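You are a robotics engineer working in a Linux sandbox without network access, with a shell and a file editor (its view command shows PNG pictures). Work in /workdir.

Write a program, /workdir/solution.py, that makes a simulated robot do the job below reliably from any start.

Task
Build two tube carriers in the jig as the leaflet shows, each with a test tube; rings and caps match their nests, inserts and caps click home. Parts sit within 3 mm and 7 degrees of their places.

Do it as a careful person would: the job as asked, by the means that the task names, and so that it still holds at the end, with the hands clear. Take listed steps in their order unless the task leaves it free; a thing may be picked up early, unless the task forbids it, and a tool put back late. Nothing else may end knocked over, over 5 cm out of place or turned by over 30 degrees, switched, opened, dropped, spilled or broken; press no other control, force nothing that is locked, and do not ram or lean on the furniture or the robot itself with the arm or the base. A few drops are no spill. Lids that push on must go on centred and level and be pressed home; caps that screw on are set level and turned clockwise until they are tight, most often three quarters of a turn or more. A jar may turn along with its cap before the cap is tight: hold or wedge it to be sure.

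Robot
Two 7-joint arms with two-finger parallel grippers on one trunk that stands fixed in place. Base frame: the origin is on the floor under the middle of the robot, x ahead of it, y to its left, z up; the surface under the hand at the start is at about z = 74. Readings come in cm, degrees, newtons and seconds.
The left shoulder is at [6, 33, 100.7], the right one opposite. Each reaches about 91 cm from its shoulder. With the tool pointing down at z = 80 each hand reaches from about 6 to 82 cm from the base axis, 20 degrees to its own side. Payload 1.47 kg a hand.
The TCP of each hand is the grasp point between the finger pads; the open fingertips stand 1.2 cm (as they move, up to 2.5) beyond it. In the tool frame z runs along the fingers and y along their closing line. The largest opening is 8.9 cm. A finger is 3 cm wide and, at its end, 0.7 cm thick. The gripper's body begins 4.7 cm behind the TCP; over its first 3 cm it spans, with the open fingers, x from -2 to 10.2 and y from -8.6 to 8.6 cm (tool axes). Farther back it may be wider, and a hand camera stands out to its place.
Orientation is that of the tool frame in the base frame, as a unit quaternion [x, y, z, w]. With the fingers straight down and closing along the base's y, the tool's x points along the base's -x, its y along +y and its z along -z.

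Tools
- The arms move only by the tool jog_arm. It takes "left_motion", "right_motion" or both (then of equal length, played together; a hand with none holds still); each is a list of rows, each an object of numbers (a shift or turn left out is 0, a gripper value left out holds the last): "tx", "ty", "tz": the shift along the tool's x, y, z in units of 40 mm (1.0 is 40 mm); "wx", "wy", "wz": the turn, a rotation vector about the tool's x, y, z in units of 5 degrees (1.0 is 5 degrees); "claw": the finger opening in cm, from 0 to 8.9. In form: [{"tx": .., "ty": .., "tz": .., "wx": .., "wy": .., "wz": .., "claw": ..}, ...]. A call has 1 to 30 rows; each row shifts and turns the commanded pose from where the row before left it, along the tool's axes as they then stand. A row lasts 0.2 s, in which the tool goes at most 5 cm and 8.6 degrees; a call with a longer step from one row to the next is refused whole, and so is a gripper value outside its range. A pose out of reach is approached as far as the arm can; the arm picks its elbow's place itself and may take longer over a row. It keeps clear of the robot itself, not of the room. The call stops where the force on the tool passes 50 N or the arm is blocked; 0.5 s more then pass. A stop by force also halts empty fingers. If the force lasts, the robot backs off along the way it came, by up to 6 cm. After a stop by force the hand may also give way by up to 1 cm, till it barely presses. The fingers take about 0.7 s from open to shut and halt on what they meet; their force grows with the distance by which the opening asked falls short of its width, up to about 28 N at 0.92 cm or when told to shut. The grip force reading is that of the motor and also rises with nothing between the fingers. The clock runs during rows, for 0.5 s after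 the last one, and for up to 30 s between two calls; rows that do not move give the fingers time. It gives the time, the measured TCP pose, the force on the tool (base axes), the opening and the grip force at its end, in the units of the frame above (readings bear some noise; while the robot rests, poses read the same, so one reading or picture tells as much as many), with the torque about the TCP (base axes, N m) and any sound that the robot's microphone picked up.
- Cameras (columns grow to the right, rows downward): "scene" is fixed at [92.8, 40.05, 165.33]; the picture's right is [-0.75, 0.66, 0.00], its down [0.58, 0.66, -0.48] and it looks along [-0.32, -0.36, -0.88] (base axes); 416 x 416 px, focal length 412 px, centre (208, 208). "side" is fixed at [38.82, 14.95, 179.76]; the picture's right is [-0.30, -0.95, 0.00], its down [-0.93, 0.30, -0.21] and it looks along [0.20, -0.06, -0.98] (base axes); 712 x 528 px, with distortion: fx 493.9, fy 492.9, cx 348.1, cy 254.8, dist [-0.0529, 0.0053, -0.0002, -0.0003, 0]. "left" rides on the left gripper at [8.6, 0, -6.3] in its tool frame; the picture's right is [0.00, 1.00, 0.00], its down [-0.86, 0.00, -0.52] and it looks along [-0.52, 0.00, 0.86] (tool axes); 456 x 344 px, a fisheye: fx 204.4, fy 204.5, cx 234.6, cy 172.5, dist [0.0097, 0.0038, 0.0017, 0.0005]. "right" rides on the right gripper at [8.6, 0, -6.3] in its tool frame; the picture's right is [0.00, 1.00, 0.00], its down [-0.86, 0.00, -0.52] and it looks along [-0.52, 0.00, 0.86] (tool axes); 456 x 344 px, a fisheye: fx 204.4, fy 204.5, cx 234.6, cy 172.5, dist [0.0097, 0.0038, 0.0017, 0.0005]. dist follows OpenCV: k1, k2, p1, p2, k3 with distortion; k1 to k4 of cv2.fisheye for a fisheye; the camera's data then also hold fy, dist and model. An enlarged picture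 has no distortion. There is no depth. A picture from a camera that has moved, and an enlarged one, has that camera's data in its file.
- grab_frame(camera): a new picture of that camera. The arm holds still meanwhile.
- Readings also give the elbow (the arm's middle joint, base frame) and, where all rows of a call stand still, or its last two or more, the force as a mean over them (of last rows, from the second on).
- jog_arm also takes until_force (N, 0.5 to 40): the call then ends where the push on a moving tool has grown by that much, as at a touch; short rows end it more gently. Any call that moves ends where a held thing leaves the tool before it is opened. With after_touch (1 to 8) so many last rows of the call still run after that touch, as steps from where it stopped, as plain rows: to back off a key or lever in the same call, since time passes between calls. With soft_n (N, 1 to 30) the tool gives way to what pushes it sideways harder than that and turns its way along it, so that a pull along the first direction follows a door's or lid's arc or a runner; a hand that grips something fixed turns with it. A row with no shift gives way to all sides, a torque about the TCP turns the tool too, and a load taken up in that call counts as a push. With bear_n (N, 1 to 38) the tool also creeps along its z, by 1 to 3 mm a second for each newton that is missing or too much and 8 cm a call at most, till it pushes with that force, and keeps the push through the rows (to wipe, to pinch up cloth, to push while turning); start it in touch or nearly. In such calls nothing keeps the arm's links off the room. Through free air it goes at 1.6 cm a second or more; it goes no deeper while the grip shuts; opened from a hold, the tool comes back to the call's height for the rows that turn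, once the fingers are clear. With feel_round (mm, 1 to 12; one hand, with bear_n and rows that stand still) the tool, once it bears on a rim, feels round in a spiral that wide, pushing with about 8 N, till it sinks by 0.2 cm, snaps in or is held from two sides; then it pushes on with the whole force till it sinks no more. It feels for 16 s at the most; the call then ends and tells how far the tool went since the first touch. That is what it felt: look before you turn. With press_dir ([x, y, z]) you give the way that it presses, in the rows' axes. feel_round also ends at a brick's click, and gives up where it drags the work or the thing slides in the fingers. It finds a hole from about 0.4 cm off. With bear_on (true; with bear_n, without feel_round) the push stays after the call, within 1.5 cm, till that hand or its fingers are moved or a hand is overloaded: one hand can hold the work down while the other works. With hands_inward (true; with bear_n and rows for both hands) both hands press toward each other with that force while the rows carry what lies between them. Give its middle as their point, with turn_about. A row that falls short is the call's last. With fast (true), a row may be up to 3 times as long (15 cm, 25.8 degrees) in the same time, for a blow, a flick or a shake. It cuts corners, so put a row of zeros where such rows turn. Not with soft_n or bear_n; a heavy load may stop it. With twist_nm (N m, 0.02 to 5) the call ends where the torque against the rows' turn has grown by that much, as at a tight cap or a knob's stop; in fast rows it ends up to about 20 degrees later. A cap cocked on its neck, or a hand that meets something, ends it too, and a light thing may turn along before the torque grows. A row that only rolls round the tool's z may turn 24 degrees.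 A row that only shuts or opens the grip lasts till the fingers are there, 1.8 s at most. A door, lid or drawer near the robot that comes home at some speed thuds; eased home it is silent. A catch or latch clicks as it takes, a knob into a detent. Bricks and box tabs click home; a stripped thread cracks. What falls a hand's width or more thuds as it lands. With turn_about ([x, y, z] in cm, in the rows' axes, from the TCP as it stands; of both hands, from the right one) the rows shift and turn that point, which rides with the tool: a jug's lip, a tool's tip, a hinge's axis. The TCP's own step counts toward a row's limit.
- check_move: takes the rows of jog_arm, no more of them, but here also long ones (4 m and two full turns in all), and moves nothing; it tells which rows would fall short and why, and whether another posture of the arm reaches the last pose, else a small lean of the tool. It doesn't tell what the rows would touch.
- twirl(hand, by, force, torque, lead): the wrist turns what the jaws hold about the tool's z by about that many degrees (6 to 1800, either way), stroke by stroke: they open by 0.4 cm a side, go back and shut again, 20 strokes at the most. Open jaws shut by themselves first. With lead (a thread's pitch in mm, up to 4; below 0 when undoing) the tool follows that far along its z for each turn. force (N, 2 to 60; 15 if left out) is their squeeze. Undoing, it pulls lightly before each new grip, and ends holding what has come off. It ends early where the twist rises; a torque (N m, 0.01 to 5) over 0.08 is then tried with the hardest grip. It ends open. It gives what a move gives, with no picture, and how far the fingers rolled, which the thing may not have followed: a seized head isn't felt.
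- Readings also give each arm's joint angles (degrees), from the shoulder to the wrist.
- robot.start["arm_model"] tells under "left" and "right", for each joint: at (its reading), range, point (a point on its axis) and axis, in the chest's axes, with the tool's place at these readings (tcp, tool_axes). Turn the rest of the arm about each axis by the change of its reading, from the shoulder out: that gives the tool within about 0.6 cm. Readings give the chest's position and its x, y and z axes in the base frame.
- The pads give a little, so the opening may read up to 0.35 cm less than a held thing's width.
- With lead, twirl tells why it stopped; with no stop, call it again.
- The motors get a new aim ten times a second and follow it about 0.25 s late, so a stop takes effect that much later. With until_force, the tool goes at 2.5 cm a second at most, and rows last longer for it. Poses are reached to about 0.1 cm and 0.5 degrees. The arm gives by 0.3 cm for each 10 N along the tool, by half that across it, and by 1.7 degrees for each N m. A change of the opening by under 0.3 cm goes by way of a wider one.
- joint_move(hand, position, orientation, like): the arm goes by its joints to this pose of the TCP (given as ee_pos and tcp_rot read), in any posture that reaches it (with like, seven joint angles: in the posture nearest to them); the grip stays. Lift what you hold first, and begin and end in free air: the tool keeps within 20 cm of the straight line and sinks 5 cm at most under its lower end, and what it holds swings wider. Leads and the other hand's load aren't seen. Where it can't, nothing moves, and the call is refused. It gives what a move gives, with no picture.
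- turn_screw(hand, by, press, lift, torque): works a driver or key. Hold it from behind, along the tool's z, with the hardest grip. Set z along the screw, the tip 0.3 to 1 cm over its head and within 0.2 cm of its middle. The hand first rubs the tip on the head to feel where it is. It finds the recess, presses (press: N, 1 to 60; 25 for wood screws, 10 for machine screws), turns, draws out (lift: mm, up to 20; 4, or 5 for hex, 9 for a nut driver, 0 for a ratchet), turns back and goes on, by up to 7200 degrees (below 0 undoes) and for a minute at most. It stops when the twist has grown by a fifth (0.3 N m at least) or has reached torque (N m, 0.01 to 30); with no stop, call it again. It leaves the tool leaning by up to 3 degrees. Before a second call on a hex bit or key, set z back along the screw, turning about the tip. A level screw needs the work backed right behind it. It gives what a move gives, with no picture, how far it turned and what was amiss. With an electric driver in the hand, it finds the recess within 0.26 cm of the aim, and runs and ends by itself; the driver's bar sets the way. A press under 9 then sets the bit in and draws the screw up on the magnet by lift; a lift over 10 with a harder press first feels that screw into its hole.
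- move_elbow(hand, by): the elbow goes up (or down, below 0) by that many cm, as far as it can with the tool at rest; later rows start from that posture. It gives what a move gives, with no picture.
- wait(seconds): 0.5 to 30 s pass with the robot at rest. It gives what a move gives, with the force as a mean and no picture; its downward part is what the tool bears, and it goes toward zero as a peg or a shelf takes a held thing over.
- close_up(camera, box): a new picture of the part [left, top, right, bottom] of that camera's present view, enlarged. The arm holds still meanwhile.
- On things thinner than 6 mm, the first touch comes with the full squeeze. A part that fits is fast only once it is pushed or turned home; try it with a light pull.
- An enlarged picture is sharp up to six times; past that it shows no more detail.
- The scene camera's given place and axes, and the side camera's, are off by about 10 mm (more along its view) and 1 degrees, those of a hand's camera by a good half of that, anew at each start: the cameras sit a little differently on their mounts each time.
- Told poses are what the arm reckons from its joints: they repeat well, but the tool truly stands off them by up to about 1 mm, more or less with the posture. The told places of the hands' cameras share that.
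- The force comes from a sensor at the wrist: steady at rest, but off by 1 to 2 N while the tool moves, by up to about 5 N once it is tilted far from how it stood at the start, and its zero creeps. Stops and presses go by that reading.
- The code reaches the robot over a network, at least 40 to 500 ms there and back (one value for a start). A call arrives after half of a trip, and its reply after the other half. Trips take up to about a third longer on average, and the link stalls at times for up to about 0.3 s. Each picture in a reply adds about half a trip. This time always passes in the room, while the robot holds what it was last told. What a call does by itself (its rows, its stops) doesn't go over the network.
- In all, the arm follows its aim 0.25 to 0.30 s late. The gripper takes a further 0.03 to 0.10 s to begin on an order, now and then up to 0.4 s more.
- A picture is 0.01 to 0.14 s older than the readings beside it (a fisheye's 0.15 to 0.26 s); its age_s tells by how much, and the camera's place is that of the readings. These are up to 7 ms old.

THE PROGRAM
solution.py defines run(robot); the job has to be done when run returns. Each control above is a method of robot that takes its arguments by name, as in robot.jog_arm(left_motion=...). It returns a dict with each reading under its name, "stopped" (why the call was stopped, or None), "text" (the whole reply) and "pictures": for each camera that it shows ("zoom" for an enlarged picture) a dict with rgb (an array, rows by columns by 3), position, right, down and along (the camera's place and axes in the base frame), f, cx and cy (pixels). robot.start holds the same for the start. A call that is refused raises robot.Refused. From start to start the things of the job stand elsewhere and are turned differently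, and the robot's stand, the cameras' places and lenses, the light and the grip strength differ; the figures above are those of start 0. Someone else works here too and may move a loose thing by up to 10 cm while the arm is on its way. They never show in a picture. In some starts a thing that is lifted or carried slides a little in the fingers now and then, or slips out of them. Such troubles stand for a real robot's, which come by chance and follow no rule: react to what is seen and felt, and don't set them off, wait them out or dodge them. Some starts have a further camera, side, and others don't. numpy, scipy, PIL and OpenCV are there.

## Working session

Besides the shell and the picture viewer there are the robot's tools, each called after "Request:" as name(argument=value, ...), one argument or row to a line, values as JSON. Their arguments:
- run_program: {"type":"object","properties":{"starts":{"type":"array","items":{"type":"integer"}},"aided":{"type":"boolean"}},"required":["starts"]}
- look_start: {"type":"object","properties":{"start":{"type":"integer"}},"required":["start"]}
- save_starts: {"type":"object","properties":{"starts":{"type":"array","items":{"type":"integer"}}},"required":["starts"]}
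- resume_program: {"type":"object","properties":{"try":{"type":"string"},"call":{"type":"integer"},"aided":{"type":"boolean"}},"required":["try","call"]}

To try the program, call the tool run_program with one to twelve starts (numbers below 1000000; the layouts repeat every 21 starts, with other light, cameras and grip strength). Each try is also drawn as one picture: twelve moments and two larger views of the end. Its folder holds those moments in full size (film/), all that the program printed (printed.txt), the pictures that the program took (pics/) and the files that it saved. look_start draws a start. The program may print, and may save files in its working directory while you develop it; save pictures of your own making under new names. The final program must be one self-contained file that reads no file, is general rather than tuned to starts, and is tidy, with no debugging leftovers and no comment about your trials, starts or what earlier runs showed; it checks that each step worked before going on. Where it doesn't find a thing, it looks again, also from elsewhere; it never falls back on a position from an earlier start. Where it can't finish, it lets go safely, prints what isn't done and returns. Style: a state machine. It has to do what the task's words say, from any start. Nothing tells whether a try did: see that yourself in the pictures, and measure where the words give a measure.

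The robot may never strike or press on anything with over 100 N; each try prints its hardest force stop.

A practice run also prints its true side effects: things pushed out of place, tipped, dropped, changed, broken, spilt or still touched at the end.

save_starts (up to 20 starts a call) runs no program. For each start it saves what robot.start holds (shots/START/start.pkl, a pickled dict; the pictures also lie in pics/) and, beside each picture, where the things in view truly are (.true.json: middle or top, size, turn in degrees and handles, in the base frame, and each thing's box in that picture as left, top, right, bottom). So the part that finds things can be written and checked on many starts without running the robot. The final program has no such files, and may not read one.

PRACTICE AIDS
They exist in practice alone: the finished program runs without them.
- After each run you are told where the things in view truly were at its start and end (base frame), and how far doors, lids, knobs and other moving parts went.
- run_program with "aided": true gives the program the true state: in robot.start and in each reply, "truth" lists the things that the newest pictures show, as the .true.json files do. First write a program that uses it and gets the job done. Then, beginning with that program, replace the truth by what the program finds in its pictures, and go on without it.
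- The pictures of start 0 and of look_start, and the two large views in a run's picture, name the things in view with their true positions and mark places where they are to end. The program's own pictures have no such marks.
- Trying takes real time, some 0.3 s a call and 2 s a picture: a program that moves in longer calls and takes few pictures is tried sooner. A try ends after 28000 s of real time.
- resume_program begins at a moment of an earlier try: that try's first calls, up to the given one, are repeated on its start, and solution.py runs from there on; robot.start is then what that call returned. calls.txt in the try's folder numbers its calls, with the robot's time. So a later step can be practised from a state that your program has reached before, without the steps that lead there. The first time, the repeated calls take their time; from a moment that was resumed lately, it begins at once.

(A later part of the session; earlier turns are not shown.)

```bash
cd /workdir; ls; wc -l src/*.py; cat mk.sh; cat src/10_head.py src/20_shape.py src/25_parts.py
```

```text
calib2.pkl
calib2.py
calib3.py
calib_shapes.py
dev.py
e.py
e1.py
e2.py
e3.py
e4.py
e5.py
e6.py
e7.py
e8.py
ed.py
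exp_drag.py
iksim.py
lg.py
lib0.py
mk.sh
mont.py
o0.txt
o1.txt
pics
plantest.py
runs
sdata.py
shots
sl.py
solution.py
src
src_016
start0
t.py
t1.py
t2.py
t3.py
t4.py
t5.py
t6.py
t7.py
t8.py
tail.py
tool_list.py
truth.py
tube0.pkl
tube1.pkl
v
   59 src/10_head.py
  182 src/20_shape.py
   65 src/25_parts.py
  210 src/30_view.py
  283 src/40_hand.py
  139 src/50_bench.py
  253 src/55_search.py
  263 src/60_plan.py
  450 src/70_builder.py
 1904 total
#!/bin/bash
cd /workdir; cat src/*.py tail.py > solution.py; python3 -m pyflakes solution.py 2>/dev/null | head; python3 -c "import ast;ast.parse(open('solution.py').read())"
"""Builds two tube carriers in the jig.

Every part is a solid of revolution, so its pose is a point (the middle of its underside) and an axis.
The hand cameras find the parts by fitting such models to the edges in their pictures.
A state machine then fetches the parts in the leaflet's order, seats each one and checks it.
Lengths are in cm, forces in N and angles in degrees.
"""
import itertools
import re
from collections import Counter
from contextlib import suppress
from dataclasses import dataclass, field
from enum import Enum, auto

import cv2
import numpy as np
from scipy.optimize import least_squares
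from scipy.spatial.transform import Rotation

UP = np.array([0.0, 0.0, 1.0])
TABLE = 74.0


def unit(v):
    v = np.asarray(v, float)
    return v / np.maximum(np.linalg.norm(v, axis=-1, keepdims=True), 1e-9)


def level(heading):
    """The horizontal unit vector with this heading."""
    return np.array([np.cos(np.radians(heading)), np.sin(np.radians(heading)), 0.0])


def heading_of(v):
    return np.degrees(np.arctan2(v[1], v[0]))


def angle_between(a, b):
    return np.degrees(np.arccos(np.clip(unit(a) @ unit(b), -1, 1)))


def apart(a, b):
    """The horizontal distance between two points."""
    return float(np.hypot(*(a - b)[:2]))


def wrap(angle):
    return (angle + 180) % 360 - 180


def frame_about(axis, toward):
    """Columns x, y, z with z along the axis and x as near to `toward` as it can be."""
    x = toward - axis * (toward @ axis)
    if np.linalg.norm(x) < 1e-6:
        x = np.cross(axis, [0.6, 0.8, 0.1])
    x = unit(x)
    return np.column_stack([x, np.cross(axis, x), axis])


# ---------------------------------------------------------------- shapes

def circle(radius, height, spacing):
    turn = np.linspace(0, 2 * np.pi, max(6, int(2 * np.pi * radius / spacing)), endpoint=False)
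    return np.column_stack([radius * np.cos(turn), radius * np.sin(turn), np.full(len(turn), height)])


class Shape:
    """A solid of revolution. Its profile lists (radius, height), anticlockwise round the material."""

    CELL = 0.01

    def __init__(self, profile, opaque=None, round_end=0.0):
        self.profile = np.array(profile, float)
        self.radius, self.height = self.profile.max(0)
        self.round_end = round_end
        self.clear = opaque is not None
        self.opaque = np.array(opaque if self.clear else profile, float)
        section = np.zeros((int(self.height / self.CELL) + 9, int(self.radius / self.CELL) + 9), np.uint8)
        cv2.fillPoly(section, [np.round(self.opaque / self.CELL).astype(np.int32) + [0, 4]], 1)
        section[:4] = 0
        self.section = cv2.erode(section, np.ones((4, 4), np.uint8), borderType=cv2.BORDER_REPLICATE) > 0
        self.skin = np.vstack([circle(r, z, 0.3) for a, b in zip(self.profile, np.roll(self.profile, -1, 0))
                               if b[1] >= a[1] for r, z in np.linspace(a, b, int(np.linalg.norm(b - a) / 0.4) + 2)])

    def width_at(self, height):
        return 2 * np.hypot(*self.skin[abs(self.skin[:, 2] - height) < 0.3, :2].T).max()

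    def hides(self, points, eye):
        """Which lines from the points to the eye pass through the material (all in the shape's frame)."""
        way = unit(eye - points)
        middle = np.array([0, 0, self.height / 2])
        reach = np.hypot(self.radius, self.height / 2)
        nearest = ((middle - points) * way).sum(1)
        steps = np.maximum(nearest - reach, 0.03)[:, None] + np.arange(0, 2 * reach, 0.05)
        x, y, z = (points[:, None, k] + steps * way[:, None, k] for k in range(3))
        rows = np.clip((z / self.CELL + 4.5).astype(int), 0, self.section.shape[0] - 1)
        columns = np.minimum((np.hypot(x, y) / self.CELL + 0.5).astype(int), self.section.shape[1] - 1)
        return self.section[rows, columns].any(1)

    def edges(self, eye, spacing):
        """Points, tangents and weights of the edges seen from the eye, which lies in the x-z plane."""
        a, b = self.profile, np.roll(self.profile, -1, 0)
        normals = unit(np.column_stack([b[:, 1] - a[:, 1], a[:, 0] - b[:, 0]]))
        found = []
        for i, (r, z) in enumerate(a):
            before, after = normals[i - 1], normals[i]
            if r > 0 and z > self.round_end - 1e-6 and (z > self.round_end or not self.round_end):
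                count = max(10, int(2 * np.pi * r / spacing))
                turn = (np.arange(count) + 0.5) * 2 * np.pi / count
                c, s = np.cos(turn), np.sin(turn)
                facing = [n[0] * (eye[0] * c - r) + n[1] * (eye[2] - z) > 0 for n in (before, after)]
                outer = before[0] * after[1] - before[1] * after[0] > 0
                weight = np.where(facing[0] != facing[1], 1.0 if outer else 0.0, 0.4 * facing[0])
                if self.clear:
                    weight = np.full(count, 1.0 if np.isclose(self.opaque[:, 1], z).any() else 0.4)
                found.append(np.column_stack([r * c, r * s, np.full(count, z), -s, c, 0 * c, weight]))
            length = np.linalg.norm(b[i] - a[i])
            if after[0] > 0.5 and length > 0.25 and eye[0] > 1e-3:
                c = (r - after[1] * (eye[2] - z) / after[0]) / eye[0]
                if abs(c) < 0.98:
                    count = max(1, int(length / spacing))
                    along = a[i] + np.outer((np.arange(count) + 0.5) / count, b[i] - a[i])
                    slope = unit(b[i] - a[i])
                    for s in (np.sqrt(1 - c * c), -np.sqrt(1 - c * c)):
                        rest = np.tile([slope[0] * c, slope[0] * s, slope[1], 1.0], (count, 1))
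                        found.append(np.column_stack([along[:, 0] * c, along[:, 0] * s, along[:, 1], rest]))
        if self.round_end:
            found.append(self._round_outline(eye, spacing))
        found = np.vstack(found)
        found = found[found[:, 6] > 0]
        found = found[~self.hides(found[:, :3], eye)]
        return found[:, :3], found[:, 3:6], found[:, 6]

    def _round_outline(self, eye, spacing):
        r = self.round_end
        middle = np.array([0, 0, r])
        x, y, z = frame_about(unit(eye - middle), UP).T
        sine = r / np.linalg.norm(eye - middle)
        turn = np.arange(0, 2 * np.pi, min(spacing / r, 0.6))[:, None]
        points = middle + r * (sine * z + np.sqrt(1 - sine ** 2) * (np.cos(turn) * x + np.sin(turn) * y))
        outline = np.column_stack([points, np.cos(turn) * y - np.sin(turn) * x, np.full(len(turn), 0.7)])
        return outline[points[:, 2] < r]

    def faces(self, eye, spacing):
        """Points on the opaque surface that the eye sees."""
        found = []
        for a, b in zip(self.opaque, np.roll(self.opaque, -1, 0)):
            length = np.linalg.norm(b - a)
            if length < 0.08 or max(a[0], b[0]) == 0:
                continue
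            normal = np.array([b[1] - a[1], a[0] - b[0]]) / length
            count = max(1, int(length / spacing))
            for r, z in a + np.outer((np.arange(count) + 0.5) / count, b - a):
                points = circle(r, z, spacing)
                outward = points * [normal[0] / r, normal[0] / r, 0] + normal[1] * UP
                found.append(np.column_stack([points, (unit(eye - points) * outward).sum(1)]))
        found = np.vstack(found)
        found = found[~self.hides(found[:, :3], eye)]
        return found[found[:, 3] >= min(0.25, np.percentile(found[:, 3], 75)), :3]


@dataclass
class Solid:
    """A shape at a pose: `base` is the middle of its underside, `axis` points to its top."""

    shape: Shape
    base: np.ndarray
    axis: np.ndarray = field(default_factory=UP.copy)

    def at(self, height):
        return self.base + height * self.axis

    @property
    def middle(self):
        return self.at(self.shape.height / 2)

    def moved(self, shift):
        return Solid(self.shape, self.base + shift, self.axis)

    def turned(self, rotation, pivot):
        return Solid(self.shape, pivot + rotation.apply(self.base - pivot), rotation.apply(self.axis))

    def resting_on(self, height):
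        """The solid, raised or lowered so that its lowest point is at this height."""
        return self.moved((height - self.skin()[:, 2].min()) * UP)

    def skin(self):
        return self.base + self.shape.skin @ frame_about(self.axis, level(0)).T

    def hides(self, points, eye):
        frame = frame_about(self.axis, eye - self.base)
        return self.shape.hides((points - self.base) @ frame, (eye - self.base) @ frame)

    def edges(self, eye, spacing):
        frame = frame_about(self.axis, eye - self.base)
        points, tangents, weights = self.shape.edges((eye - self.base) @ frame, spacing)
        return self.base + points @ frame.T, tangents @ frame.T, weights

    def faces(self, eye, spacing):
        frame = frame_about(self.axis, eye - self.base)
        return self.base + self.shape.faces((eye - self.base) @ frame, spacing) @ frame.T


def centred(shape, middle, axis):
    return Solid(shape, middle - axis * shape.height / 2, axis)


@dataclass
class Block:
    """A box with the corners `low` and `high` in the frame that `origin` and `axes` give."""

    origin: np.ndarray
    axes: np.ndarray
    low: np.ndarray
    high: np.ndarray

    def hides(self, points, eye):
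        start, way = (points - self.origin) @ self.axes, (eye - points) @ self.axes + 1e-9
        one, other = (self.low - start) / way, (self.high - start) / way
        enter, leave = np.minimum(one, other).max(1), np.maximum(one, other).min(1)
        return (enter < leave) & (leave > 0) & (enter < 1)

    def covers(self, point, margin=0.0):
        """Whether a level block lies over or under the point."""
        place = ((point - self.origin) @ self.axes)[:2]
        return bool(np.all((place > self.low[:2] - margin) & (place < self.high[:2] + margin)))

    def top(self, spacing, rim=np.inf):
        """Points on the upper face, up to `rim` from its border."""
        x, y = (np.linspace(a, b, int((b - a) / spacing) + 2) for a, b in zip(self.low[:2], self.high[:2]))
        points = np.array(list(itertools.product(x, y, self.high[2:])))
        inward = np.minimum(points - self.low, self.high - points)[:, :2].min(1)
        return self.origin + points[inward <= rim] @ self.axes.T


def slab(middle, heading, size, height):
    """A level block on the table."""
    half = np.array(size) / 2
    return Block(np.array([*middle[:2], TABLE]), frame_about(UP, level(heading)), np.array([*-half, 0]), np.array([*half, height]))


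# ---------------------------------------------------------------- the kit

TRAY_FLOOR, TRAY_RIM, TRAY_SIZE = 0.4, 1.0, (21.0, 19.0)
JIG_TOP, JIG_SIZE, NEST_GAP = 1.7, (16.0, 8.8), 8.0
NEST = Shape([(1.91, 0), (2.345, 0), (2.345, 0.39), (2.012, 0.39), (1.91, 0.275)])
HOLDER = Shape([(0.74, 0), (0.96, 0), (0.96, 2.4), (0.74, 2.4)])
HOLDER_PLACES = ((-6.8, 3.1), (-6.8, -4.4))     # in the frame of the tray that has them
LEAFLET_LEAN, LEAFLET_LENGTH, LEAFLET_DEPTH = 28.0, 31.0, 19.0


@dataclass(eq=False)
class Kind:
    """One sort of part. Heights count from its underside."""

    name: str
    shape: Shape
    colours: tuple       # the colours that it comes in
    grip: float          # the height at which the pads take it
    depth: float         # how far the fingertips reach below that
    width: float         # its thickness there
    side_grip: float     # the height at which they take it when it lies on its side
    seat: float          # its height over the nest's floor when seated
    entry: float         # how far above the seat it first meets the stack
    guide: str           # the part that it fits onto
    play: float = 0.25   # how far above the seat it may seem to stop when it is home
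    clicks: bool = False
    symmetric: bool = False
    wall: float = 0.0    # the thickness of its wall, if it may be taken by that
    sways: bool = False  # whether it has room to lean when it is seated

    @property
    def tipping(self):
        """A lean from which it still falls back upright."""
        foot = self.shape.profile[self.shape.profile[:, 1] == 0, 0].max()
        return max(np.degrees(np.arctan2(foot, self.shape.height / 2)) - 8, 0)

    def colour_for(self, nest_colour):
        return nest_colour if nest_colour in self.colours else self.colours[0]


KINDS = {kind.name: kind for kind in [
    Kind("foot", Shape([(0, 0), (1.872, 0), (1.872, 0.3), (1.715, 0.3), (1.715, 0.6), (1.872, 0.6), (1.872, 0.9),
                        (0.6, 0.9), (0.6, 1.58), (0.478, 1.7), (0, 1.7)]),
         ("white",), 1.33, 0.31, 1.2, 0.45, 0.0, 0.4, "nest", play=0.12),
    Kind("ballast ring", Shape([(0.69, 0), (1.2, 0), (1.24, 0.04), (1.24, 0.75), (1.2, 0.79), (0.69, 0.79),
                                (0.638, 0.74), (0.638, 0.05)]),
         ("steel",), 0.45, 0.33, 2.48, 0.4, 0.9, 0.8, "foot", symmetric=True, wall=0.7),
    Kind("body", Shape([(1.384, 0), (1.634, 0), (1.634, 3.43), (1.484, 3.58), (1.055, 3.58), (0.955, 3.433),
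                        (0.955, 0.83), (1.279, 0.83), (1.279, 0.154)]),
         ("white",), 2.6, 0.8, 3.2, 2.9, 0.9, 0.8, "ballast ring"),
    Kind("marker ring", Shape([(1.743, 0), (1.835, 0), (1.877, 0.042), (1.877, 1.056), (1.835, 1.098),
                               (1.743, 1.098), (1.701, 1.056), (1.701, 0.042)]),
         ("yellow", "blue"), 0.6, 0.42, 3.76, 0.55, 0.9, 3.6, "body", symmetric=True),
    Kind("insert", Shape([(0, 0), (0.817, 0), (0.917, 0.147), (0.917, 2.8), (1.334, 2.8), (1.334, 3.43), (1.263, 3.5),
                          (0.855, 3.5), (0.695, 3.265), (0.695, 0.3), (0, 0.3)]),
         ("red",), 3.24, 0.25, 2.65, 3.15, 1.74, 2.75, "body", clicks=True),
    Kind("tube", Shape([(0, 0), (0.45, 0.19), (0.638, 0.638), (0.638, 3.343), (0.638, 5.98), (0.638, 7.5), (0, 7.5)],
                       opaque=[(0.57, 3.343), (0.638, 3.343), (0.638, 5.98), (0.57, 5.98)], round_end=0.638),
         ("white",), 6.75, 0.7, 1.27, 6.7, 2.05, 3.2, "insert", sways=True),
    Kind("cap", Shape([(0.735, 0), (0.846, 0), (0.846, 1.395), (0.705, 1.546), (0, 1.546), (0, 1.42), (0.677, 1.42),
                       (0.677, 0.1)]),
         ("yellow", "blue"), 0.85, 0.55, 1.68, 0.8, 8.45, 1.1, "tube", clicks=True, sways=True),
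]}
```

```bash
cd /workdir; cat src/70_builder.py
```

```text
# ---------------------------------------------------------------- the job

SEARCH_ORDER = ("insert", "marker ring", "cap", "body", "foot", "ballast ring", "tube")
# Survey stops: the cameras' x, the left one's y, the right one's y, and the stretch of x that they picture.
TILES = ((38, 42, -14, 30, 64), (58, 42, -14, 59, 94), (58, 14, -42, 59, 94), (38, 14, -42, 30, 64))
# Views of the jig that calibrate a camera: the wrist's twist, the tool's tilt and the distance.
CALIBRATION_VIEWS = ((0, -20, 28), (-75, 0, 21), (0, -31, 20), (75, 0, 21))
HOVER = 4.0


class State(Enum):
    SURVEY = auto()       # picture the whole bench
    CALIBRATE = auto()    # measure the hand cameras' mounts against the nests
    SEARCH = auto()       # find the parts that are not accounted for
    CHOOSE = auto()       # pick the next step of the leaflet and plan its trip
    INSPECT = auto()      # look at the part from just above
    GRASP = auto()
    CARRY = auto()
    ALIGN = auto()        # measure the held part against what it fits onto
    SEAT = auto()
    SET_DOWN = auto()     # put the part on the table, to take it in a better way
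    CHECK = auto()        # see that the released part sits in its place
    STRAIGHTEN = auto()   # stand up a tube that leans in its insert
    LOOK_ROUND = auto()   # picture the place where a part went missing
    REVIEW = auto()       # see where the jig is and that all that was put in is still there
    FINISH = auto()
    DONE = auto()


class Builder:
    """The state machine. Each state is the method of its name, which returns the next state."""

    def __init__(self, robot):
        self.link, self.bench = Link(robot), Bench()
        self.hands = [Hand(self.link, "left"), Hand(self.link, "right")]
        self.hand = self.hands[0]
        self.views, self.calibrated, self.surveys = [], False, 0
        self.kind = self.nest = self.part = self.plan = self.held = self.lost_at = None
        self.aim, self.attempts, self.tried, self.misses, self.rounds = None, Counter(), [], [], 0
        self.reviewed, self.in_doubt, self.trouble = False, False, None

    def run(self):
        state = State.SURVEY
        while state is not State.DONE:
            try:
                state = getattr(self, state.name.lower())()
            except self.link.robot.Refused as refusal:
                state = State.DONE if state is State.FINISH else self.give_up(f"the robot refused a call: {refusal}")

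    def give_up(self, trouble):
        self.trouble = trouble
        return State.FINISH

    # ------------------------------------------------------------ moving about

    def travel(self, goal, opening=None):
        """Takes the working hand to the goal: high over everything when it is empty, low when it holds a part."""
        hand = self.hand
        boxes = boxes_for(hand.opening, max(hand.opening, opening or 0), self.held)
        near = apart(hand.point, goal.point) < 5
        headroom = 1.8 if self.held or near else 9.0
        hand.play(hand.rows(path(hand, self.bench, goal, boxes, headroom), opening) + [{}])
        return hand.is_at(goal)

    def park(self):
        hand = self.hand
        if not hand.is_at(hand.rest) and not self.travel(hand.rest):
            hand.shift(max(TABLE + 20 - hand.point[2], 0) * UP)
            hand.take_posture(hand.rest, hand.posture(hand.rest, 0))

    def work_with(self, hand, *goals):
        """Makes this the working hand, with the other one out of its way and its own joints ready for the goals."""
        self.hand = self.hands[hand is self.hands[0]]
        self.park()
        self.hand = hand
        goals = [goal.moved(3 * UP) for goal in goals]
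        if hand.strain(hand.joints, [hand.pose, *goals]) > 95:
            self.park()
            postures = [hand.posture(hand.rest, roll) for roll in (0, -15, 15, -30, 30, -45, 45)]
            hand.take_posture(hand.rest, min(postures, key=lambda joints: max(hand.strain(joints, [hand.rest, *goals]), 70)))

    def look_at(self, place, radius, twist=0, tilt=-12, distance=21):
        """A picture round the place from above, or None if no hand gets there."""
        for hand in sorted(self.hands, key=lambda h: apart(h.shoulder, place) - 8 * (h is self.hand)):
            pose = viewpoint(hand, self.bench, place, twist, tilt, distance)
            if pose:
                self.work_with(hand, pose)
                self.travel(pose, 8.9)
                return hand.look(np.vstack([circle(radius, 0, 1.0) + place, place + 5 * UP]))
        return None

    def look_close(self, *solids, margin=0.9):
        points = np.vstack([solid.skin() for solid in solids])
        return self.hand.look(np.vstack([points + margin * way for way in (*np.eye(3)[:2], *-np.eye(3)[:2])]))

    # ------------------------------------------------------------ finding things

    def survey(self):
        if self.surveys >= 4:
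            return self.give_up("the jig was not found" if not self.bench.nests else "a part was not found")
        offset = np.array([0, (0, 4, -4, 2)[self.surveys], self.surveys])
        self.surveys += 1
        for self.hand in self.hands if self.views else []:
            self.park()
            self.hand.take_posture(self.hand.rest, self.hand.posture(self.hand.rest, 0))
        self.views = []
        for x, *ys, near, far in TILES:
            goals = [Pose(np.array([x - 4.1, y, TABLE + 27]) + offset, 180, -31) for y in ys]
            self.link.play({hand.side: hand.rows(hand.route(hand.pose, goal), 8.9) for hand, goal in zip(self.hands, goals)})
            for hand, goal in zip(self.hands, goals):
                corners = itertools.product(np.linspace(near, far, 3), goal.point[1] + np.array([-18, 0, 18]), [TABLE])
                self.views.append(hand.look(list(corners)))
        if self.calibrated:
            return State.SEARCH
        for hand in self.hands:
            pixels = [view.rgb.reshape(-1, 3) for view in self.views if view.camera is hand.camera]
            hand.camera.table_colour = np.median(np.vstack(pixels), axis=0)
        self.bench.nests = []
        self.bench.chart(self.views)
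        self.bench.nests = find_nests(self.views, self.bench)
        return State.CALIBRATE if self.bench.nests else State.SURVEY

    def calibrate(self):
        nests = self.bench.nests
        for hand in self.hands:
            poses = [viewpoint(hand, self.bench, self.bench.jig.origin + JIG_TOP * UP, *view) for view in CALIBRATION_VIEWS]
            poses, sightings, misfit = [pose for pose in poses if pose], [], np.inf
            self.work_with(hand, *poses)
            for pose in poses:
                if self.travel(pose):
                    reach, depths = (1.2, (-0.4, 0, 0.4)) if sightings else (3.0, np.arange(-2.4, 2.5, 0.6))
                    view = self.look_close(*(nest.solid for nest in nests), margin=reach)
                    fits = [locate(view, nest.solid, nest.colour, reach, [0.5, 0.5, 0.8, 1, 1, 0], depths=depths) for nest in nests]
                    sightings += [(view, nest, fit) for nest, fit in zip(nests, fits) if fit.quality > SURE]
                    misfit = fit_mount(hand.camera, sightings, nests)
            if len(sightings) < 5 or misfit > 2.5:
                return State.SURVEY
        for view in self.views:
            view.correct(view.camera.mount)
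        self.bench.chart(self.views)
        self.bench.holders = find_holders(self.views, self.bench)
        self.calibrated, self.surveys = True, 1
        return State.SEARCH

    def missing(self):
        """The kinds and colours of the parts that are not accounted for."""
        parts = self.bench.loose + [part for nest in self.bench.nests for part in nest.parts.values()]
        wanted = Counter((name, KINDS[name].colour_for(nest.colour)) for name in SEARCH_ORDER for nest in self.bench.nests)
        return wanted - Counter((part.kind.name, part.colour) for part in parts)

    def search(self):
        bench, doubts = self.bench, []
        for name, colour in self.missing():
            for fit in search(self.views, bench, KINDS[name].shape, colour, known=bench.solids()):
                if fit.quality > SURE:
                    self.adopt(name, colour, fit.solid)
                elif fit.quality > POSSIBLE:
                    doubts.append((fit, name, colour))
        self.resolve(doubts)
        if self.missing() and self.surveys == 1:
            return State.SURVEY
        self.resolve([(fit, name, colour) for name, colour in self.missing() for posture in KINDS[name].postures[1:]
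                      for fit in search(self.views, bench, KINDS[name].shape, colour, posture, known=bench.solids())
                      if fit.quality > POSSIBLE])
        return State.SURVEY if self.missing() and self.surveys < 2 else State.CHOOSE

    def adopt(self, name, colour, solid):
        if self.missing()[name, colour] and not any(overlap(solid.shape, solid.middle, other) for other in self.bench.solids()):
            self.bench.loose.append(Part(KINDS[name], colour, solid))

    def resolve(self, doubts):
        """Takes a closer look at the best doubtful fits, as long as such parts are missing."""
        looks = Counter()
        for fit, name, colour in sorted(doubts, key=lambda doubt: -doubt[0].quality):
            taken = any(overlap(fit.solid.shape, fit.solid.middle, solid) for solid in self.bench.solids())
            if self.missing()[name, colour] and looks[name, colour] < 3 and not taken:
                looks[name, colour] += 1
                view = self.look_at(fit.solid.middle, 5.5, twist=(0, -50, 50, 100, -100)[self.surveys], tilt=-4)
                solid = view and self.identify(view, KINDS[name], colour, fit.solid)
                if solid:
                    self.adopt(name, colour, solid)

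    def identify(self, view, kind, colour, expected, *but):
        """The part of this kind that a close picture shows in any posture, or None. Where it is expected, less proof will do."""
        fits = []
        for posture in kind.postures:
            if not fits or fits[0].quality < SURE:
                fits += search([view], self.bench, kind.shape, colour, posture, known=self.bench.solids(*but))
                fits.sort(key=lambda fit: -fit.quality)
        if fits and fits[0].quality > (FAIR if apart(fits[0].solid.middle, expected.middle) < 0.7 else LIKELY):
            return fits[0].solid
        return None

    def lose(self, place):
        """Gives up the belief about where the part is."""
        if self.part in self.bench.loose:
            self.bench.loose.remove(self.part)
        self.held, self.lost_at, self.surveys = None, np.array([*place[:2], TABLE]), 0
        return State.LOOK_ROUND

    def look_round(self):
        views = [self.look_at(self.lost_at, 15, twist, -28, 29) for twist in (0, 70)]
        self.views = [view for view in views if view]
        return State.SEARCH

    # ------------------------------------------------------------ fetching a part

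    def steps_left(self):
        return [(kind, nest) for kind in KINDS.values() for nest in self.bench.nests if kind.name not in nest.parts]

    def choose(self):
        steps = self.steps_left()
        if self.in_doubt or not (steps or self.reviewed):
            return State.REVIEW
        if not steps:
            return State.FINISH
        if steps[0] != (self.kind, self.nest):
            (self.kind, self.nest), self.tried = steps[0], []
        self.attempts[self.kind.name, self.nest.colour] += 1
        if self.attempts[self.kind.name, self.nest.colour] > 14:
            return self.give_up(f"the {self.kind.name} could not be put in")
        parts = [part for part in self.bench.loose if part.kind is self.kind and part.colour == self.kind.colour_for(self.nest.colour)]
        if not parts:
            return State.SURVEY
        plans = [plan for part in parts if (plan := plan_trip(self.hands, self.bench, part, self.nest, self.tried))]
        if not plans:
            return self.give_up(f"no hand can take the {parts[0]}")
        self.plan = min(plans, key=lambda plan: plan.cost)
        self.part = self.plan.part
        return State.INSPECT

    def inspect(self):
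        plan, part, expected = self.plan, self.part, self.part.solid
        self.work_with(plan.hand, plan.grasp, plan.put)
        if not self.travel(plan.grasp.moved(HOVER * UP), plan.opening):
            self.tried.append(plan.grasp)
            return State.CHOOSE
        view = self.look_close(expected, margin=1.3)
        turn = 0 if abs(expected.axis[2]) > 0.9 else 8
        fit = locate(view, expected, part.colour, 1.1, [0.3, 0.3, 0.02, 0, 0, turn], self.bench.blockers(expected.middle, part))
        solid = fit.solid if fit.quality > LIKELY else self.identify(view, part.kind, part.colour, expected, part)
        if solid is None:
            return self.lose(expected.middle)
        part.solid = solid
        if apart(solid.middle, expected.middle) > 0.8 or angle_between(solid.axis, expected.axis) > 4:
            return State.CHOOSE
        plan.grasp = plan.grasp.moved((solid.middle - expected.middle) * [1, 1, 0])
        return State.GRASP

    def grasp(self):
        hand, plan = self.hand, self.plan
        hand.shift(plan.grasp.point - hand.point + 2.6 * UP)
        hand.shift(plan.grasp.point - hand.point, step=0.5, until_force=6)
        if hand.point[2] < plan.grasp.point[2] + 0.25:
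            hand.grip(0)
            if -0.45 < hand.opening - plan.width < 0.3:
                held = into_tool(self.part.solid, hand.point, hand.axes)
                axis = unit(held.axis * [1, 0, 1])
                self.held = Solid(held.shape, held.middle * [1, 0, 1] - axis * held.shape.height / 2, axis)
                self.bench.loose.remove(self.part)
                self.misses, self.rounds = [], 0
                self.link.sounds.clear()
                return State.CARRY
            hand.grip(plan.opening)
        self.tried.append(plan.grasp)
        hand.shift(HOVER * UP)
        return State.CHOOSE

    def in_hand(self):
        return out_of_tool(self.held, self.hand.point, self.hand.axes)

    def holding(self):
        return self.hand.opening > self.plan.width - 0.6

    def dropped(self):
        """The part has left the fingers. Over its nest it may have fallen into its place."""
        place, self.held = self.in_hand().middle, None
        self.hand.grip(self.plan.width + RELEASE)
        self.hand.shift(2 * UP)
        return State.CHECK if apart(place, self.nest.solid.base) < 2 else self.lose(place)

    def carry(self):
        put = put_pose(self.held, self.plan.place, self.plan.put.heading, self.plan.put.tilt)
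        goal = put.moved(1.5 * UP)
        if self.plan.to_nest:
            goal = hover_pose(self.hand, self.bench, self.held, put, self.nest.guide(self.kind).solid, self.kind.entry + 1.2)
        for _ in range(3):
            arrived = self.travel(goal)
            if not self.holding():
                return self.dropped()
            if arrived:
                return State.ALIGN if self.plan.to_nest else State.SET_DOWN
            self.work_with(self.hand, goal)
        return self.give_up(f"the way with the {self.part} is blocked")

    def redirect(self, to_nest):
        """Plans anew where to put the held part: in its nest, if that is asked and can be done, or else on the table."""
        hand, plan, tilt = self.hand, self.plan, upright_tilt(self.kind, self.held)
        options = [(self.nest.seat(self.kind).base, tilt, self.nest)] if to_nest else []
        spot = free_place(self.hands, self.bench, self.in_hand())
        for place, tilt, nest in options + [(spot, tilt, None), (spot, hand.pose.tilt, None), (spot, 0, None)]:
            _, put = best_put(hand, self.bench, self.part, self.held, plan.width, place, tilt, nest, self.misses)
            if put:
                plan.place, plan.put, plan.to_nest = place, put, nest is not None
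                return State.CARRY
        return self.give_up(f"there is no room to put the {self.part} down")

    def lower_and_let_go(self):
        """Puts the held part on the surface under it and gives its pose there."""
        floor = self.bench.floor(self.in_hand().middle)
        self.hand.shift((floor - self.in_hand().skin()[:, 2].min() - 0.6) * UP, step=0.2, until_force=3)
        solid = self.in_hand()
        self.let_go()
        return solid.moved((floor - solid.skin()[:, 2].min()) * UP)

    def set_down(self):
        self.part.solid = self.lower_and_let_go()
        self.bench.loose.append(self.part)
        return State.CHOOSE

    def let_go(self):
        self.hand.grip(self.plan.width + RELEASE)
        self.held = None
        self.hand.shift(HOVER * UP)

    # ------------------------------------------------------------ putting it in

    def align(self):
        hand, kind, guide = self.hand, self.kind, self.nest.guide(self.kind)
        view = self.look_close(self.in_hand(), guide.solid)
        held = locate_held(view, hand, self.in_hand(), self.part.colour)
        self.rounds += 1
        if held.quality < LIKELY or self.rounds > 4:
            return self.redirect(to_nest=False)
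        self.held = into_tool(held.solid, hand.point, hand.axes)
        if abs(upright_tilt(kind, self.held) - hand.pose.tilt) > 3:
            return self.redirect(to_nest=True)
        blockers = [held.solid] + self.bench.blockers(guide.solid.middle, guide)
        lean = 2.0 if kind.guide == "tube" else 0.2
        target = locate(view, guide.solid, guide.colour, 0.7, [0.2, 0.2, 0.02, lean, lean, 0], blockers)
        if target.quality < FAIR:
            self.in_doubt = True
            return self.redirect(to_nest=False)
        self.aim = target.solid.at(self.nest.seat(kind).base[2] + kind.entry - target.solid.base[2])
        return State.SEAT

    def underside(self):
        solid = self.in_hand()
        return solid.middle - solid.axis * np.sign(solid.axis[2]) * solid.shape.height / 2

    def gap(self):
        """How far the held part is above its seat."""
        return self.underside()[2] - self.nest.seat(self.kind).base[2]

    def sink(self, force):
        self.hand.shift(-max(self.gap() + 0.03 * force + 0.4, 0.3) * UP, step=0.2, until_force=force)

    def clicked(self):
        return [sound for sound in self.link.sounds if sound in ("snap", "click", "pop")][-1:] not in ([], ["pop"])

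    def seat(self):
        hand, kind, way = self.hand, self.kind, self.aim - self.underside()
        hand.shift(way * [1, 1, 0], (way[2] + 0.4) * UP)
        hand.shift((self.aim - self.underside()) * [1, 1, 0] - 0.1 * UP)
        if self.holding():
            self.sink(7)
        if self.holding() and self.gap() > kind.play and not self.clicked():
            hand.play([{}] * 3, bear_n=10, feel_round=3, press_dir=(-UP @ hand.axes).tolist())
            self.sink(7)
        for force in (11, 15):
            if self.holding() and kind.clicks and self.gap() < 0.6 and not self.clicked():
                self.sink(force)
        if not self.holding():
            return self.dropped()
        if self.clicked() if kind.clicks else self.gap() < kind.play + 0.1:
            self.let_go()
            return State.CHECK
        self.misses.append(hand.pose.heading)
        hand.shift((kind.entry + 1.0 - self.gap()) * UP, step=0.5)
        return self.redirect(to_nest=True) if self.holding() else self.dropped()

    def check(self):
        seat = self.nest.seat(self.kind)
        view = self.look_close(seat)
        fit = locate(view, seat, self.part.colour, 0.6, [0.2, 0.2, 0.3, 2, 2, 0], self.bench.blockers(seat.middle))
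        if fit.quality < LIKELY:
            self.in_doubt = True
            return self.lose(seat.middle)
        self.part.solid, self.rounds = fit.solid, self.rounds + 1
        home = self.clicked() if self.kind.clicks else is_seated(fit.solid, seat, 8 if self.kind.sways else 3.5)
        if not home:
            self.bench.loose.append(self.part)
        elif self.kind.sways and angle_between(fit.solid.axis, UP) > 2.5 and self.rounds < 8:
            return State.STRAIGHTEN
        else:
            self.part.solid, self.nest.parts[self.kind.name], self.reviewed = seat, self.part, False
        return State.CHOOSE

    def straighten(self):
        hand, kind, solid = self.hand, self.kind, self.part.solid
        point, seat = solid.at(kind.grip), self.nest.seat(kind).at(kind.grip)
        pose = grip_pose(np.array([*point[:2], seat[2]]), kind.depth, hand.pose.heading, hand.pose.tilt, kind.width, 0)
        hand.shift((pose.point - hand.point) * [1, 1, 0])
        hand.shift(pose.point - hand.point, step=0.5, until_force=4)
        hand.grip(0)
        hand.shift((seat - point) * [1, 1, 0], step=0.1)
        self.let_go()
        return State.CHECK

    def review(self):
        bench, self.in_doubt, self.reviewed = self.bench, False, True
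        views = [view for twist in (-45, 45) if (view := self.look_at(bench.jig.origin + 4 * UP, 8, twist, -4, 23))]
        if not all(sighted(views, bench, nest) for nest in bench.nests):
            views = [view for twist in (0, 70) if (view := self.look_at(bench.jig.origin, 18, twist, -28, 33))]
            nests = find_nests(views, bench)
            if not nests:
                return self.give_up("the jig was not found")
            for nest, found in zip(bench.nests, nests):
                nest.shift(found.solid.base - nest.solid.base)
        for nest in bench.nests:
            for part in reversed(list(nest.parts.values())):
                if not sighted(views, bench, part):
                    del nest.parts[part.kind.name]
                elif part.kind.name != "marker ring":
                    break
        self.views, self.surveys = views, 0
        return State.SEARCH if self.missing() else State.CHOOSE

    def finish(self):
        if self.held and self.holding():
            if self.bench.jig.covers(self.in_hand().middle, 3):
                spot = free_place(self.hands, self.bench, self.in_hand())
                self.travel(put_pose(self.held, spot + 1.5 * UP, self.hand.pose.heading, self.hand.pose.tilt))
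            self.lower_and_let_go()
        for self.hand in self.hands:
            self.park()
        return State.DONE

    def report(self):
        left = [f"{kind.name} in the {nest.colour} nest" for kind, nest in self.steps_left()]
        if self.trouble:
            print(f"Stopped, since {self.trouble}. Not done: {', '.join(left) or 'the whole job'}.")
        else:
            print("Both carriers are built.")


def run(robot):
    builder = Builder(robot)
    builder.run()
    builder.report()
```

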